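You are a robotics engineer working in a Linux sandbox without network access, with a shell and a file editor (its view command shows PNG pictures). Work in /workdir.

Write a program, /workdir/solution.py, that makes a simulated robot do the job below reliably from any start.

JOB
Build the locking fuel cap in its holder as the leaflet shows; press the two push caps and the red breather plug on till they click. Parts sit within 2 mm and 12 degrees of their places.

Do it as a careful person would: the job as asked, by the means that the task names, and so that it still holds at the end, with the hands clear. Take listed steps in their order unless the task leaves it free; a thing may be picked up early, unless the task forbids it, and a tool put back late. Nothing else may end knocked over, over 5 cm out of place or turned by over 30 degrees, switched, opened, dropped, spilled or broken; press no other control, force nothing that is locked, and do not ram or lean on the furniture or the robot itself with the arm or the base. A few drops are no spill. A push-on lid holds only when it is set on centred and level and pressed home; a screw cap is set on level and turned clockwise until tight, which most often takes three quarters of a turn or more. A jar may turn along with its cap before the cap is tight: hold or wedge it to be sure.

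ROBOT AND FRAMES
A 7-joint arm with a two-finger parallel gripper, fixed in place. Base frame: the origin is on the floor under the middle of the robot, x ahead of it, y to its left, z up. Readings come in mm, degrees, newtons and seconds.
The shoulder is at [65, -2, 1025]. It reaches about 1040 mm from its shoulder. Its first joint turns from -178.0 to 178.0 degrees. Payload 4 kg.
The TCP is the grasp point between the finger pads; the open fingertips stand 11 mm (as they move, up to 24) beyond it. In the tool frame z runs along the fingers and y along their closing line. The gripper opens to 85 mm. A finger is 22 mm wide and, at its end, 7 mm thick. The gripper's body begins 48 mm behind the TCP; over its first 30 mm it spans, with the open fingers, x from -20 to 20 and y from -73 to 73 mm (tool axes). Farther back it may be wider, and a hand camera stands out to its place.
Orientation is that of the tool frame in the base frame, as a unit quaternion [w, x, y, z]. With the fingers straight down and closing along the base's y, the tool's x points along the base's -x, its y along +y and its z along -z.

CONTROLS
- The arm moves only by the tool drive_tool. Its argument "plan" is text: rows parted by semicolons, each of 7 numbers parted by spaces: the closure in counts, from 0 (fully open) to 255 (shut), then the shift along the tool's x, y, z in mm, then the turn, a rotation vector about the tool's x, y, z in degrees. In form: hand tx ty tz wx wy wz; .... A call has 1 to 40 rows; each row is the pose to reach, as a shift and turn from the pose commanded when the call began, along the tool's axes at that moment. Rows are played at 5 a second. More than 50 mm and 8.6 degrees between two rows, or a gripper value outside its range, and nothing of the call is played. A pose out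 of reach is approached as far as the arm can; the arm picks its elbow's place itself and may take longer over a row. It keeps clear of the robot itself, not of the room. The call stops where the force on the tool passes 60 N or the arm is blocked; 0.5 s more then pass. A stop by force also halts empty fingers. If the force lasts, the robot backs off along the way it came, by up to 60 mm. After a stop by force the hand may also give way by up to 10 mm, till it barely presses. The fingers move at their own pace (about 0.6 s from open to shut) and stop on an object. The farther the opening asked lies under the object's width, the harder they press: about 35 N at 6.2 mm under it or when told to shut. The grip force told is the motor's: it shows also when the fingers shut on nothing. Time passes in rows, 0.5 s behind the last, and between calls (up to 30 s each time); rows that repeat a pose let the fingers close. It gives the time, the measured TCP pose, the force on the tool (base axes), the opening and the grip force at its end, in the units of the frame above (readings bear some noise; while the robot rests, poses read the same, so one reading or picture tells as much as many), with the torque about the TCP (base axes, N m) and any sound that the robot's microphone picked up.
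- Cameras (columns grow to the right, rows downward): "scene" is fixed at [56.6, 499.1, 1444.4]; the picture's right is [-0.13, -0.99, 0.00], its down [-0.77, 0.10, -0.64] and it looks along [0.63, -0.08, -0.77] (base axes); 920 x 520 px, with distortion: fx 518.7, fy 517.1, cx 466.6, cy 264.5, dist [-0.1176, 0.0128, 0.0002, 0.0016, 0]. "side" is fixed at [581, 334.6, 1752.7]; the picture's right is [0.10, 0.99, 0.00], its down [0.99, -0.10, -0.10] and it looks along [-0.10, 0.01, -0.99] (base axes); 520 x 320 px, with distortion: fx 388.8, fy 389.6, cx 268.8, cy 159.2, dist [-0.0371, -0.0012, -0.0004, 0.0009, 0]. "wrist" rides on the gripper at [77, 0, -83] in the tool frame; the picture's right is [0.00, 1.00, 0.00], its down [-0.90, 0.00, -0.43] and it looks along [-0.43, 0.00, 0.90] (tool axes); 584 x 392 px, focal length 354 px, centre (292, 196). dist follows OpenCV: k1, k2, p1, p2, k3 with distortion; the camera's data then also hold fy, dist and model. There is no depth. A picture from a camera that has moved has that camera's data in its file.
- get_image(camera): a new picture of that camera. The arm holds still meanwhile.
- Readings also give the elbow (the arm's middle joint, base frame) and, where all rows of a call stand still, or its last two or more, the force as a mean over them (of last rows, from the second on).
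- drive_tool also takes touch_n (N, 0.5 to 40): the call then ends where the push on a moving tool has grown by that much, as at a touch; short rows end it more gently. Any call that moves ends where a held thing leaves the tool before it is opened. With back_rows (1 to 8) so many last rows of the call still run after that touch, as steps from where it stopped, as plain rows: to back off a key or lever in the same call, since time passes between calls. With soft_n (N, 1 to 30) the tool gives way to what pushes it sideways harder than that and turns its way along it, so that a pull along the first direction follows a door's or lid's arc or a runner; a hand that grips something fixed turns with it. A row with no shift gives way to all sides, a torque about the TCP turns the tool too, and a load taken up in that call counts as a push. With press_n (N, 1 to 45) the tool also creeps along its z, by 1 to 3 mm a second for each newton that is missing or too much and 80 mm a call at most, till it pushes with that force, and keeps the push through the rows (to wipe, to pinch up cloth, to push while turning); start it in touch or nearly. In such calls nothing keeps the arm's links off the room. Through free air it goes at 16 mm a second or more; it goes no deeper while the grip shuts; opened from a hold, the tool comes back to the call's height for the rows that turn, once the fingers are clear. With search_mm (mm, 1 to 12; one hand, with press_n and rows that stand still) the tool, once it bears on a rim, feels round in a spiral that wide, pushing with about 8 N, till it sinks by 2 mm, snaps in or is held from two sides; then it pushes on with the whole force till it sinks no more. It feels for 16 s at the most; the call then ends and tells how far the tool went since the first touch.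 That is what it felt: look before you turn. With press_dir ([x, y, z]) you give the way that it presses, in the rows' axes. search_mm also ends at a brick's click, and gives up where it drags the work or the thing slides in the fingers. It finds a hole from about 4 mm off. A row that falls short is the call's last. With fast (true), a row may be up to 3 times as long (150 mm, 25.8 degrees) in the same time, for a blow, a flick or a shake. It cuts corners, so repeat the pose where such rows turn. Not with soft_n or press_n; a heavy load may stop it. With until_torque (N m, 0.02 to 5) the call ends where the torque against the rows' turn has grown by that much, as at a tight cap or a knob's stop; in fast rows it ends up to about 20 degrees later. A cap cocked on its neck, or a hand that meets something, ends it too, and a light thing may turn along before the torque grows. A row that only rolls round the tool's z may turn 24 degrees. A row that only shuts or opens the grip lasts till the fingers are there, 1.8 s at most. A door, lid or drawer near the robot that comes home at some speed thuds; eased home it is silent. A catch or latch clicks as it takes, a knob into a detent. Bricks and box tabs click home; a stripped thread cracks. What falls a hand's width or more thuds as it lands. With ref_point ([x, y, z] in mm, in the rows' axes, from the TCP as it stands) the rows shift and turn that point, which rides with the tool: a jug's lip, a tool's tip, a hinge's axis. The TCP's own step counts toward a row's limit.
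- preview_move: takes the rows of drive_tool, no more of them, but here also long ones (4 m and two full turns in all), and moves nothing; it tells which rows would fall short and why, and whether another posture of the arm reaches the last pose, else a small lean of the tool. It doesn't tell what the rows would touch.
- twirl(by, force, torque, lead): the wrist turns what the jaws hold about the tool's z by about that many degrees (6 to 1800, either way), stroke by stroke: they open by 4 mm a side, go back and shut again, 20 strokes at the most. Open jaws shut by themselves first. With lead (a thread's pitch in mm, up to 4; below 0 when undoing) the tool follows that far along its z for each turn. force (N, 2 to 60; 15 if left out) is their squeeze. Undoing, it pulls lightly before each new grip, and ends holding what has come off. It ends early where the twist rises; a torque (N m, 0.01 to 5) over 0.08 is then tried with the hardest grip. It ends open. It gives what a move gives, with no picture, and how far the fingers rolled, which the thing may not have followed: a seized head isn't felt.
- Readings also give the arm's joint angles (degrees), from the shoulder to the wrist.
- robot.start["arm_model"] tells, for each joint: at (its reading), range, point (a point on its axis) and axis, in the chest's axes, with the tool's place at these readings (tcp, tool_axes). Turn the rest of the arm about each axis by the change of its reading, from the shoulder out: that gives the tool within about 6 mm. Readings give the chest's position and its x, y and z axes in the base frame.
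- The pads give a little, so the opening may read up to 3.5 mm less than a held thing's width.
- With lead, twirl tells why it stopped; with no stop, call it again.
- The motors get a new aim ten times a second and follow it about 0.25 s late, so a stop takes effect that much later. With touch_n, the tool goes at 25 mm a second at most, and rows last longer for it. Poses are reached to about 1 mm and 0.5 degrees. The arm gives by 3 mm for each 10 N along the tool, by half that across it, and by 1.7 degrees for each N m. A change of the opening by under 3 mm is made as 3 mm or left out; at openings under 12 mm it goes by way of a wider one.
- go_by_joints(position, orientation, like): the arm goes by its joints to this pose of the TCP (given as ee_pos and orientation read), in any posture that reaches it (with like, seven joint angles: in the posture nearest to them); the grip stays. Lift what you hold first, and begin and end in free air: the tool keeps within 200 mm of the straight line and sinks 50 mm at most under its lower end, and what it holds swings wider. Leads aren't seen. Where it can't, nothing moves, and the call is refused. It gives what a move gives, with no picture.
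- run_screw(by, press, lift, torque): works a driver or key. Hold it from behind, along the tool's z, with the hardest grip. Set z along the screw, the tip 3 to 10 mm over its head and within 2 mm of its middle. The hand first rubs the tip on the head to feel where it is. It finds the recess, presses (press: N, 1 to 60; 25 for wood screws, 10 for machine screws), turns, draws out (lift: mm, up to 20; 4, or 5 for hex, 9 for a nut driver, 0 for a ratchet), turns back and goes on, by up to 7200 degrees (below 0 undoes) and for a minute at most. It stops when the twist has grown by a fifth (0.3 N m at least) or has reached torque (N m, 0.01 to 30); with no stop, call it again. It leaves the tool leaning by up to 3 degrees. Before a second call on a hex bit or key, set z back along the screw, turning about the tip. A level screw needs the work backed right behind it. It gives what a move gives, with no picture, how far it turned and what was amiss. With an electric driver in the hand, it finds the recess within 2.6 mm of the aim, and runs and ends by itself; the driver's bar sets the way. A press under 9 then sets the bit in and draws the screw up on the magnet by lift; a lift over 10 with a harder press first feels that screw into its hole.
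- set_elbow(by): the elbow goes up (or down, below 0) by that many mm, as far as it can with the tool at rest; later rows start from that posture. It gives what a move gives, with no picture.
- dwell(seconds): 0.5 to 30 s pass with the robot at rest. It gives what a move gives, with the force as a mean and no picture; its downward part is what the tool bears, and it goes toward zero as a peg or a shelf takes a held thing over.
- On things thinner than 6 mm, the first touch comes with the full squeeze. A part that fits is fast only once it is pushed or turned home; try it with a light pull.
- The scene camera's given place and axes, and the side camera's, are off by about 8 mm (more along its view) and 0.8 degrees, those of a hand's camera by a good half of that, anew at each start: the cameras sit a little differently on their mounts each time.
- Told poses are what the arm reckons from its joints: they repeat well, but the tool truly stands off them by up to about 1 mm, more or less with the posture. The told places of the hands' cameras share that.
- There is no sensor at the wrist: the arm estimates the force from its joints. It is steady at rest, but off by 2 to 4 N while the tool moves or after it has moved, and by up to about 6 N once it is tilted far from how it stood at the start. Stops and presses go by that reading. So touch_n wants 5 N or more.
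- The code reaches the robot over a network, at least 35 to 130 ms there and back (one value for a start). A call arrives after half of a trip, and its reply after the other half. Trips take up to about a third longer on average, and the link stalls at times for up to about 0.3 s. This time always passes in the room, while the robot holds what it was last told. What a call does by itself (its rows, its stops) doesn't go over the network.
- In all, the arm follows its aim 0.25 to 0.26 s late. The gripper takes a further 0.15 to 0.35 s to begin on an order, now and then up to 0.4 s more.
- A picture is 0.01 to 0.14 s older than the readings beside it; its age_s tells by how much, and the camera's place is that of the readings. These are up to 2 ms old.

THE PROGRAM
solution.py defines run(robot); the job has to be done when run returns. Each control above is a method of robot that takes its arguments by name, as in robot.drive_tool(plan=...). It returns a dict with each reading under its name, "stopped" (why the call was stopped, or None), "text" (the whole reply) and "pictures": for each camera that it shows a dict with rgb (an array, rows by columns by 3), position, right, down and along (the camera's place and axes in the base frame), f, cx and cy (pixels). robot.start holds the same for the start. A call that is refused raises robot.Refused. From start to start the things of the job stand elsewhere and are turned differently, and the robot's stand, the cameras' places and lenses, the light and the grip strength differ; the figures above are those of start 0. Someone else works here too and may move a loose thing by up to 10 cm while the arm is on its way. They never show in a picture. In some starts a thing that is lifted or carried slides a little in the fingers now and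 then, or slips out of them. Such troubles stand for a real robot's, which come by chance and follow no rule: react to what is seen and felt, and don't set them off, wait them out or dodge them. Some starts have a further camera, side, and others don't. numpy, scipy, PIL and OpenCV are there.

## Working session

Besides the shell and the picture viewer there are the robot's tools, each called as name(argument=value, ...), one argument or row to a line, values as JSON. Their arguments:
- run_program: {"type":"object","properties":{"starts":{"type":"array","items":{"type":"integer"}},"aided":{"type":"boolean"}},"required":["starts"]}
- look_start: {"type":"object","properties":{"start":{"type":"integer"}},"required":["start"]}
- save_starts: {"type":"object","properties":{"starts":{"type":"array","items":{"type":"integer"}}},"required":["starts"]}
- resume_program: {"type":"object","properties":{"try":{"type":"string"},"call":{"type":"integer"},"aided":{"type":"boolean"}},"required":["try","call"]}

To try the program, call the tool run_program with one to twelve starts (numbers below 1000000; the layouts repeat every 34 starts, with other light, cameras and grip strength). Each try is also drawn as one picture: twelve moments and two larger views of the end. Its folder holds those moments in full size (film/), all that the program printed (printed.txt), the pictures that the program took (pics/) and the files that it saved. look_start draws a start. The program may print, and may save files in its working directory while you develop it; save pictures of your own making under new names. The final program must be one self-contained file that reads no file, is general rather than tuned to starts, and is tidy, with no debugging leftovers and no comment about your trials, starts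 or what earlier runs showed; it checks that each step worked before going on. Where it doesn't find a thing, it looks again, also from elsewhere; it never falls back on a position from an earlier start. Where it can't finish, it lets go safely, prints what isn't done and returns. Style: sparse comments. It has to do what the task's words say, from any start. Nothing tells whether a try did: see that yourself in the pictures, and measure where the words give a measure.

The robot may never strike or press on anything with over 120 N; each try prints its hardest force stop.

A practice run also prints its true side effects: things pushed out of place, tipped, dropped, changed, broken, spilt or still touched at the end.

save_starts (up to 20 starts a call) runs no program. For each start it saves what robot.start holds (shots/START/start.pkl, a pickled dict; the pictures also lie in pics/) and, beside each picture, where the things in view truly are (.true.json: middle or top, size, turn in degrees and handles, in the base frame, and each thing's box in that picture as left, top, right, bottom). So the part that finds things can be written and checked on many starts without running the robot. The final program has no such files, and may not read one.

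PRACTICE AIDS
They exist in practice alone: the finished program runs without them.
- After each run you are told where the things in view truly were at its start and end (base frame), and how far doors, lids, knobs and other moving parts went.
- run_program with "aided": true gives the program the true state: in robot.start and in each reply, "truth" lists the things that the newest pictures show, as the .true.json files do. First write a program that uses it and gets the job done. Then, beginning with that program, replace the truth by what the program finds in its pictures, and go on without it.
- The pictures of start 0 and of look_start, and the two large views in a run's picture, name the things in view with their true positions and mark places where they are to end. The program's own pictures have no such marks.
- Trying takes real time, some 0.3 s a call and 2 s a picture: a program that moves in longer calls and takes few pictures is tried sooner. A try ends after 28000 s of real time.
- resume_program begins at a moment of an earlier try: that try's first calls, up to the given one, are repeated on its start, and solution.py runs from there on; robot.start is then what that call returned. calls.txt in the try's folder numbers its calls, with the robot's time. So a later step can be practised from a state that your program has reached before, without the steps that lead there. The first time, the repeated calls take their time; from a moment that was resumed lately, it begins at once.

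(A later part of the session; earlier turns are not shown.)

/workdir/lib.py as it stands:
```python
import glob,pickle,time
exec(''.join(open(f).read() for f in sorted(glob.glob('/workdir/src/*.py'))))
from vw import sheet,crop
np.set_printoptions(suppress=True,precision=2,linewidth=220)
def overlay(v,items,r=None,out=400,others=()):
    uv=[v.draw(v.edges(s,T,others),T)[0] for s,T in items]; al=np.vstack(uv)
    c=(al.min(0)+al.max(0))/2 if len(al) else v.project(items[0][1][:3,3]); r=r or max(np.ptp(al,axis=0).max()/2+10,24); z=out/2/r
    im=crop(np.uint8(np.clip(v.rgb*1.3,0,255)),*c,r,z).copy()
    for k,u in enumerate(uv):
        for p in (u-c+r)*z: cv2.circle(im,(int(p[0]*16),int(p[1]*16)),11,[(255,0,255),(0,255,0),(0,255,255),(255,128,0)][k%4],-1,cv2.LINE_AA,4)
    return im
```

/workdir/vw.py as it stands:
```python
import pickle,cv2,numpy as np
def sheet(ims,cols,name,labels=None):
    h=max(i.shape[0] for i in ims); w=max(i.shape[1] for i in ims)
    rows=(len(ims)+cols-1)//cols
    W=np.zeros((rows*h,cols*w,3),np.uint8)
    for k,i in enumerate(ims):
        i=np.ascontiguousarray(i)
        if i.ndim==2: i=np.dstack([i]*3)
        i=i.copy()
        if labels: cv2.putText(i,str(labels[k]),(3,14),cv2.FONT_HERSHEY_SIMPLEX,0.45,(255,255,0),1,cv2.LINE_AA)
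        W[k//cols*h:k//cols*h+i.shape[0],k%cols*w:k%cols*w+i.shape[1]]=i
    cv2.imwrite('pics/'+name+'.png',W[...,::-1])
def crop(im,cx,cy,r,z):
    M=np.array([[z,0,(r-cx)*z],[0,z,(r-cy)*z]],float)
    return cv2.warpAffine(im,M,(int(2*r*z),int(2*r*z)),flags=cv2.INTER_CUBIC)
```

```bash
cd /workdir; ls; wc -l src/*.py x1.py lib.py; cat runs/008_start0/printed.txt | cut -c1-220 | head -80
```

```text
base.py
cal0.npy
cs0.pkl
e1.py
e2.py
e3.py
e4.py
lib.py
m1.py
m1b.py
m2.py
m3.py
m4.py
m5.py
m6.py
m7.py
m8.py
m9.py
meas.py
pics
runs
shots
solution.py
src
st.py
start0
tr.py
vw.py
x1.py
   74 src/a_head.py
  123 src/b_shape.py
   93 src/c_parts.py
  147 src/d_view.py
   91 src/e_arm.py
   84 x1.py
   11 lib.py
  623 total
cal [ -6.89 -11.34  13.65  -0.11   0.59   2.14 554.97 359.8  726.58 -47.01] 4.909724509759122
cal [ -5.2   -9.45  10.07  -0.28  -0.02   2.17 554.69 359.22 731.25 -47.34] 5.718448478152355
== barrel
  seen [410.88 337.28 731.25] -77.9464446311663 0.5864072764410537
   down err [ 0.03  0.32 -0.4 ] z 777.3 F [-0.3, 1.5, 0.3] w 16.1 0.2 []
  at [-0.63 -1.03  0.  ] 0.33360011476217577
   grip err [-0.07  0.42 -0.2 ] z 777.5 F [-0.4, 1.5, 0.6] w 13.6 34.6 ['mean force: [-0.35, 1.5, 0.47]']
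  held [-0.07 -0.26  0.01] [-0.66 -0.08  1.71] 0.17795674044753482 13.6
  held2 [ 0.03 -0.36  0.  ] 0.19739710816334075
  reg [0.28 0.42 0.86] 0.5275344116592322 miss [ -0.38  -1.37 -28.84] -0.6868864093399054
   enter 28.7 err [0.58 1.17 8.74] z 816.5 F [-1.6, 0.1, 14.8] w 13.6 35.2 []
   search 28.8 err [0.58 1.67 8.84] z 816.6 F [0.1, 0.3, 7.1] w 13.6 34.4 ['mean force: [1.4, 1.24, 7.47]', 'the tool went since the first touch: [0.0, 0.4, 0.0]']
   seat 28.9 err [0. 0. 0.] z 816.7 F [-0.1, 0.4, 1.1] w 13.6 34.6 ["stopped in row 5: the force on the tool changed by as much as was asked; the commanded pose now lies on the row's line, as far along as the tool got"]
   open err [ 0.2 -0.4  1.4] z 818.1 F [1.2, 1.0, 2.7] w 17.7 0.0 ['mean force: [1.1, 1.05, 1.86]']
  shell [-0.09  0.16  8.01] -1.0760647068823603 0.5936713527894111
  seated [0.64 0.18 1.72] [-0.43  0.25  2.77] 0.23846895826894066 [([557.0, 279.0, 747.0], [738.0, 756.0], 90)]
== spring
  seen [364.59 545.8  751.27] -58.00000000950774 0.8511232757096672
   down err [0.01 0.2  0.25] z 774.0 F [0.7, -0.2, -2.0] w 58.4 0.0 []
  at [ 0.01 -0.56 -0.  ] 0.5198036431657912
   grip err [0.11 0.3  0.95] z 774.7 F [0.4, -0.4, 0.2] w 48.3 34.2 ['mean force: [0.73, 0.01, -1.49]']
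  held [-0.3  -0.36 -0.01] [ 0.35 -0.38 -0.02] 0.5325183602876817 48.3
  held2 [-0.26 -0.19  0.  ] 0.5027823805381487
  reg [0.13 0.54 0.17] 0.362583532780691 miss [ -0.18  -0.18 -18.69] 0.41409401144400704
   enter 16.1 err [0.98 0.68 3.09] z 781.4 F [-0.1, -1.4, 4.3] w 48.3 34.2 []
   search 10.4 err [ 1.88 -0.12 -2.61] z 775.7 F [1.9, 1.0, 7.5] w 48.3 34.1 ['mean force: [1.24, -0.79, 7.96]', 'the tool went since the first touch: [0.8, -0.8, -5.5]']
   seat 10.6 err [0. 0. 0.] z 775.9 F [0.9, 1.1, 0.2] w 48.3 33.8 ["stopped in row 5: the force on the tool changed by as much as was asked; the commanded pose now lies on the row's line, as far along as the tool got"]
   open err [-1.4 -0.2  0.3] z 776.2 F [1.7, 1.5, 0.3] w 52.4 0.1 ['mean force: [1.91, 1.65, 0.18]']
  shell [-0.16  0.23  8.02] -1.825487906369177 0.5721257185989577
  seated [-0.1   0.14  2.17] [ 0.07  0.67 -0.  ] 0.6479392013192433 [([556.0, 359.0, 764.0], [750.0, 777.0], 18)]
== plate
  seen [413.25 464.84 751.27] -58.0000001590261 0.7353549392294312
   down err [-0.35 -0.54 -0.09] z 768.3 F [-0.2, -0.2, 0.9] w 70.4 0.4 []
  at [ 0.1  -0.47 -0.  ] 0.3646667647629051
   grip err [0.35 0.36 2.81] z 771.2 F [0.7, 0.6, 3.6] w 59.6 34.6 ['mean force: [0.43, 0.55, 2.93]']
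  held [-0.76 -0.27  0.  ] [ 0.26  0.08 -0.  ] 0.33343679844844865 59.6
  held2 [-0.04 -0.35 -0.02] 0.49408578462856234
  reg [-0.14  0.33  0.07] 0.30262984081472416 miss [  1.03  -0.04 -12.54] 0.16861332559849984
   enter 11.3 err [ 0.17 -0.76  4.34] z 779.8 F [-1.8, -1.8, 7.4] w 59.6 33.2 []
   search 11.2 err [ 0.67 -0.76  4.24] z 779.7 F [-3.2, 1.6, 7.0] w 59.6 34.0 ['mean force: [0.55, 0.55, 7.57]', 'the tool went since the first touch: [0.4, 0.2, 0.0]']
   seat 10.9 err [ 0.4  -0.1   4.94] z 779.4 F [-5.2, -0.3, 14.2] w 59.6 34.2 []
   open err [ 0.6  -0.1   5.54] z 780.0 F [-1.3, 1.5, -0.2] w 63.7 0.0 ['mean force: [-1.34, 1.56, -0.11]']
  shell [-0.32  0.43  8.03] -4.837370734390891 0.6003496723204135
  seated [0.3  0.12 9.44] [-0.1  -0.11  0.  ] 0.440793897587207 [([558.0, 359.0, 760.0], [759.0, 761.0], 0)]
== gasket
  seen [282.23 494.57 751.25] -57.99999989639198 0.770270376685681
   down err [-0.53  0.03 -0.53] z 769.8 F [-0.5, 1.0, -0.3] w 67.6 0.1 []
  at [-0.41 -0.16 -0.  ] 0.5407679926111203
   grip err [0.17 1.13 1.27] z 771.6 F [0.4, 2.3, 1.6] w 57.5 2.3 ['mean force: [-0.08, 1.29, 1.39]']
  held [-0.05 -0.25 -0.  ] [-0.05  0.03 -0.  ] -0.03697871380269038 55.2
  held2 [ 0.33 -0.03 -0.02] 0.35895577231155806
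  reg [ 0.07  0.15 -0.22] 0.3348341250534626 miss [ -0.06  -0.56 -10.06] -0.04302433124757954
   enter 9.3 err [0.46 1.26 4.56] z 780.7 F [-2.0, -0.5, 7.4] w 56.4 3.0 []
   search 8.2 err [2.86 1.96 3.46] z 779.6 F [-2.4, 0.6, 8.3] w 56.8 2.5 ['mean force: [-2.03, 0.43, 8.23]', 'the tool went since the first touch: [2.3, 0.9, -1.0]']
   seat 8.9 err [0. 0. 0.] z 780.3 F [-1.0, -0.3, 3.3] w 55.9 0.6 ["stopped in row 4: the force on the tool changed by as much as was asked; the commanded pose now lies on the row's line, as far along as the tool got"]
   open err [-1.  -0.8 -0.3] z 780.0 F [0.3, -0.4, 2.9] w 60.5 0.4 ['mean force: [0.27, -0.11, 2.54]']
  shell [-0.52  0.44  8.03] -5.430494399354413 0.5777597644991931
  seated [ 0.11 -1.02 11.09] [-0.41  0.92  0.  ] 0.5677882566375794 [([281.0, 496.0, 762.0], [760.0, 765.0], 0)]
== body
  seen [501.4  571.82 731.28] 19.301010488109256 0.542361833984624
   down err [0.1  0.18 3.44] z 760.7 F [-1.7, -1.8, 4.9] w 52.4 1.0 []
  at [ 0.02 -0.25  0.  ] 0.24499423952917565
   grip err [-1.    0.68  5.14] z 762.4 F [-2.1, -0.5, 7.2] w 41.6 34.1 ['mean force: [-2.08, -1.2, 6.85]']
  held [ 0.05 -0.19  0.01] [ 0.15 -0.09  0.27] 0.0847636545070854 41.6
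  held2 [ 0.01 -0.51  0.02] 0.13495724617078367
  reg [-0.04 -0.31 -1.44] 0.46367814768710286 miss [ -0.3   -0.03 -28.32] -0.22453054353579205
   enter 25.2 err [ 0.6  -0.07  1.22] z 816.3 F [-0.2, -0.4, 3.2] w 41.6 33.9 []
   search 22.2 err [-0.7  -0.57 -1.78] z 813.3 F [-1.2, -4.4, 9.1] w 41.6 33.4 ['mean force: [-0.88, 0.42, 7.55]', 'the tool went since the first touch: [-1.0, -0.5, -3.1]']
   seat 22.2 err [0. 0. 0.] z 813.3 F [0.8, -2.1, 0.0] w 41.6 33.4 ["stopped in row 5: the force on the tool changed by as much as was asked; the commanded pose now lies on the row's line, as far along as the tool got"]
   open err [-1.1  3.1 -0.2] z 813.1 F [-0.2, -0.3, 0.0] w 45.5 0.2 ['mean force: [0.12, -1.35, 0.07]']
  shell [-0.54  0.46  8.04] -6.039084750865859 0.4225668128140697
  seated [ 0.17 -0.18 19.42] [-0.61 -0.82  0.41] 0.15013301147520736 [([554.0, 360.0, 800.0], [787.0, 813.0], 11)]
== cam
  seen [600.28 266.19 731.25] -10.525673997300508 0.6952812441068216
   down err [-1.08 -0.09  2.56] z 763.9 F [-3.7, -1.3, 6.0] w 28.1 0.5 []
  at [-0.01  0.5  -0.  ] 0.3408433633874726
   grip err [-1.18  0.31  2.86] z 764.2 F [-3.6, -1.2, 7.3] w 13.1 23.6 ['mean force: [-3.47, -1.38, 6.85]']
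  held [-0.39 -0.44 -0.  ] [ 0.05 -0.02 -0.09] 0.23471707834226846 13.1
  held2 [0.07 0.   0.  ] 0.33035696340695525
  reg [-0.1  -0.45 -1.68] 0.3638637930876147 miss [  0.45  -0.44 -28.39] 0.4134059081416126
```

```bash
cd /workdir; cat src/a_head.py src/b_shape.py src/c_parts.py
```

```text
"""Builds the locking fuel cap in its holder.

Parts are found and measured by fitting edge models to pictures of the hand camera, which is
calibrated on the holder. Lengths are in mm, angles in degrees, poses are 4 x 4 matrices.
"""
import cv2
import numpy as np
from scipy.spatial.transform import Rotation

X, Y, Z = np.eye(3)


def pose(at=(0, 0, 0), turn=(0, 0, 0)):
    T = np.eye(4)
    T[:3, :3] = cv2.Rodrigues(np.radians(np.asarray(turn, float)))[0]
    T[:3, 3] = at
    return T


def shift(x=0.0, y=0.0, z=0.0):
    return pose((x, y, z))


def spin(axis, angle):
    return pose(turn=axis * angle)


def inv(T):
    out = np.eye(4)
    out[:3, :3] = T[:3, :3].T
    out[:3, 3] = -T[:3, :3].T @ T[:3, 3]
    return out


def apply(T, points):
    return np.asarray(points, float) @ T[:3, :3].T + T[:3, 3]


def turn_of(T):
    return Rotation.from_matrix(T[:3, :3]).as_rotvec(degrees=True)


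def yaw_of(T):
    return np.degrees(np.arctan2(T[1, 0] - T[0, 1], T[0, 0] + T[1, 1]))


def heading(v):
    return np.degrees(np.arctan2(v[1], v[0]))


def norm(v):
    return np.linalg.norm(v, axis=-1)


def wrap(angle, period=360.0):
    return (angle + period / 2) % period - period / 2


def angle_between(a, b):
    return np.degrees(np.arccos(np.clip(a @ b / (norm(a) * norm(b)), -1, 1)))


def moved(T, by):
    out = T.copy()
    out[:3, 3] += by
    return out


def placed(T, at):
    out = T.copy()
    out[:3, 3] = at
    return out


class Shape:
    """A solid of cones and blocks, added or cut in order, with the edges that a picture can show."""

    def __init__(self, step=1.0):
        self.step = step
        self.solids, self.walls, self.lines = [], [], []

    def ring(self, r, z, at=(0, 0)):
        a = np.linspace(0, 2 * np.pi, max(12, int(2 * np.pi * r / self.step)), endpoint=False)
        c, s = np.cos(a), np.sin(a)
        self.lines.append(np.c_[at[0] + r * c, at[1] + r * s, z + 0 * a, -s, c, 0 * a])
        return self

    def line(self, a, b):
        a, b = np.array(a, float), np.array(b, float)
        n = max(2, int(norm(b - a) / self.step))
        t = (np.arange(n)[:, None] + 0.5) / n
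        self.lines.append(np.c_[a + (b - a) * t, np.tile((b - a) / norm(b - a), (n, 1))])
        return self

    def cone(self, r, z0, z1, at=(0, 0), top=None, cut=False, rims=(0, 1)):
        top = r if top is None else top
        slope = (top - r) / (z1 - z0)

        def holds(p):
            z = p[..., 2]
            inside = (p[..., 0] - at[0]) ** 2 + (p[..., 1] - at[1]) ** 2 < (r + slope * (z - z0)) ** 2
            return inside & (z >= z0) & (z <= z1)
        self.solids.append((holds, cut))
        for k in rims:
            self.ring((r, top)[k], (z0, z1)[k], at)
        n = round(np.hypot(z1 - z0, top - r) / self.step)
        if not cut and n:
            self.walls += [(*at, z0 + h, r + slope * h, slope) for h in (np.arange(n) + 0.5) / n * (z1 - z0)]
        return self

    def prism(self, outline, y0, y1, cut=False, edges=True):
        """The convex outline, (x, z) counter-clockwise, drawn out along y."""
        sides = list(zip(outline, outline[1:] + outline[:1]))

        def holds(p):
            inside = (p[..., 1] >= y0) & (p[..., 1] <= y1)
            for a, b in sides:
                inside &= (b[0] - a[0]) * (p[..., 2] - a[1]) >= (b[1] - a[1]) * (p[..., 0] - a[0])
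            return inside
        self.solids.append((holds, cut))
        for a, b in sides if edges else ():
            self.line((a[0], y0, a[1]), (a[0], y1, a[1]))
            for y in (y0, y1):
                self.line((a[0], y, a[1]), (b[0], y, b[1]))
        return self

    def block(self, xs, ys, zs, **how):
        return self.prism([(xs[0], zs[0]), (xs[1], zs[0]), (xs[1], zs[1]), (xs[0], zs[1])], *ys, **how)

    def holds(self, points):
        inside = np.zeros(points.shape[:-1], bool)
        for holds, cut in self.solids:
            inside = inside & ~holds(points) if cut else inside | holds(points)
        return inside

    def finish(self):
        """Keeps the lines that are real creases, and samples the solid on a grid for quick sight tests."""
        lines = np.vstack(self.lines)
        u = np.cross(lines[:, 3:], [0.31, 0.17, 0.93])
        u /= norm(u)[:, None]
        a = np.linspace(0, 2 * np.pi, 48, endpoint=False)[:, None, None]
        share = self.holds(lines[:, :3] + 0.15 * (np.cos(a) * u + np.sin(a) * np.cross(lines[:, 3:], u))).mean(0)
        self.low, self.high = lines[:, :3].min(0) - 1, lines[:, :3].max(0) + 1
        lines = lines[(abs(share - 0.5) > 0.06) & (abs(share - 0.5) < 0.45)]
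        self.lines = lines[np.sort(np.unique(lines[:, :3].round(1), axis=0, return_index=True)[1])]
        self.walls = np.array(self.walls).reshape(-1, 5)
        return self

    def hides(self, points, eye):
        """Whether the solid stands between the points and the eye, both in its own frame."""
        way = eye - points
        way = np.where(abs(way) < 1e-6, 1e-6, way) / norm(way)[:, None]
        a, b = (self.low - points) / way, (self.high - points) / way
        near, far = np.maximum(np.minimum(a, b).max(1), 0.6), np.maximum(a, b).min(1)
        hidden = far > near
        if hidden.any():
            t = near[hidden, None] + (far - near)[hidden, None] * np.linspace(0, 1, 30) ** 1.5
            hidden[hidden] = self.holds(points[hidden, None] + way[hidden, None] * t[..., None]).any(1)
        return hidden

    def edges(self, eye):
        """Points and directions of the creases and outlines that show from the eye."""
        x, y, z, r, slope = self.walls.T
        c = (r + slope * (eye[2] - z)) / np.maximum(np.hypot(eye[0] - x, eye[1] - y), 1e-6)
        found = [self.lines]
        for side in (-1, 1):
            a = np.arctan2(eye[1] - y, eye[0] - x) + side * np.arccos(np.clip(c, -1, 1))
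            out = np.c_[np.cos(a), np.sin(a), 0 * a]
            rim = np.c_[x, y, z] + out * r[:, None]
            real = (abs(c) < 1) & self.holds(rim - 0.1 * out) & ~self.holds(rim + 0.1 * out)
            found.append(np.c_[rim, out * slope[:, None] + Z][real])
        found = np.vstack(found)
        return found[~self.hides(found[:, :3], eye)]


class Group:
    """Shapes at fixed poses that act as one."""

    def __init__(self, items):
        self.items = items

    def hides(self, points, eye, but=None):
        hidden = np.zeros(len(points), bool)
        for k, (shape, T) in enumerate(self.items):
            if k != but:
                hidden |= shape.hides(apply(inv(T), points), apply(inv(T), eye))
        return hidden

    def edges(self, eye):
        found = []
        for k, (shape, T) in enumerate(self.items):
            lines = shape.edges(apply(inv(T), eye))
            lines = np.c_[apply(T, lines[:, :3]), lines[:, 3:] @ T[:3, :3].T]
            found.append(lines[~self.hides(lines[:, :3], eye, but=k)])
        return np.vstack(found)


POST, PIN = 14.5, 15.0
BOLTS = [(x, y) for x in (-53, 53) for y in (-36, 36)]
PLATE_TOP, BOARD_TOP = 8.0, 12.0


def holder_shape():
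    s = Shape(2).block((-61, 61), (-45, 45), (0, PLATE_TOP)).cone(44, PLATE_TOP, 16.7, rims=(1,))
    s.cone(40, PLATE_TOP, 16.7, cut=True, rims=(1,))
    for at in BOLTS:
        s.cone(4.2, PLATE_TOP, 10.8, at, rims=(1,))
    return s


def shell_shape():
    s = Shape(1.2).cone(39, 0, 12.5, rims=(1,)).cone(36.2, 3, 12.5, cut=True, rims=(1,))
    s.cone(21.6, 3, 18, rims=(1,)).cone(21.6, 18, 19, top=20.4, rims=(1,)).cone(18, 3, 19, cut=True, rims=(1,))
    s.cone(10.1, 3, 25.8, rims=(1,)).cone(7.1, 3, 25.8, cut=True, rims=(1,))
    s.block((-10.5, 10.5), (-1.7, 1.7), (3, 25.8), cut=True)
    for y in (-POST, POST):
        s.cone(2, 3, 45, (0, y), rims=()).cone(2, 45, 46.1, (0, y), top=1.3, rims=(1,))
    return s


def barrel_shape():
    s = Shape(0.7).cone(6.8, 0, 20.4).block((-3.5, 3.5), (-1.25, 1.25), (20.4, 29.8))
    for z in np.arange(5) * 3.0 + 5.2:
        s.block((-8.8, 8.8), (-1.3, 1.3), (z, z + 1), edges=z > 16)
    for x in (-8.8, 8.8):
        for y in (-1.3, 1.3):
            s.line((x, y, 5.2), (x, y, 18.2))
    return s


def ring_shape(outer, inner, height):
    return Shape(1.5).cone(outer, 0, height).cone(inner, 0, height, cut=True)


def body_shape():
    s = Shape().cone(21, 0, 10.9).cone(10.3, 0, 10.9, cut=True)
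    s.block((-22, 22), (-7.4, 7.4), (7, 10.9), cut=True).ring(21, 7).ring(10.3, 7)
    for side in (-1, 1):
        s.cone(4.15, 10.9, 17.3, (0, side * POST)).cone(2.45, 0, 17.3, (0, side * POST), cut=True)
        s.cone(1.8, 7, 14, (side * PIN, 0), rims=(0,)).cone(1.8, 14, 15, (side * PIN, 0), top=1.1, rims=(1,))
    return s


def cam_shape():
    return Shape(0.6).cone(6.6, 0, 10).block((-3.7, 3.7), (-1.65, 1.65), (0, 10), cut=True)


def latch_shape():
    outline = [(-7.7, 0), (12.2, 0), (12.2, 1.9), (5, 10), (-7.7, 10)]
    return Shape(0.7).prism(outline, -7, 7).cone(2.05, 0, 10, cut=True)


def cover_shape():
    s = Shape().cone(21, 0, 2.4).cone(4.15, 0, 2.4, cut=True)
    for y in (-POST, POST):
        s.cone(2.35, 0, 2.4, (0, y), cut=True)
    return s


def cap_shape():
    s = Shape(0.6).cone(5.9, 0, 6.7).cone(5.9, 6.7, 8.6, top=5, rims=()).cone(5, 8.6, 9.6, top=2, rims=())
    return s.cone(2, 0, 7, cut=True, rims=(0,))


def plug_shape():
    s = Shape(0.6).cone(3.6, 0, 2.8).cone(6.95, 2.8, 10.9).cone(6.95, 10.9, 12, top=6)
    return s.cone(1.2, 4, 12, cut=True)


HOLDER, SHELL = holder_shape().finish(), shell_shape().finish()
SHAPES = dict(barrel=barrel_shape(), spring=ring_shape(24.2, 22.3, 5.5), plate=ring_shape(30, 22.4, 2.3), gasket=ring_shape(29, 22.1, 4.5),
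              body=body_shape(), cam=cam_shape(), latch=latch_shape(), cover=cover_shape(), cap=cap_shape(), plug=plug_shape())
for s in SHAPES.values():
    s.finish()


def fingertip(width):
    """How far the fingertips stand beyond the TCP at this opening."""
    return np.sqrt(57.5 ** 2 - (width - 11) ** 2 / 4) - 33.4


def fingers_shape(width):
    s, tip = Shape(50), fingertip(width)
    for side in (-1, 1):
        for half, inner, outer, end in ((11.5, 0.2, 7.5, 0.5), (8.5, 7, 14.5, -7.5), (14, 1, 60, -38)):
            ys = sorted((side * (width / 2 + inner), side * (width / 2 + outer)))
            s.block((-half, half), ys, (tip - 60, tip + end))
    return s.finish()
```

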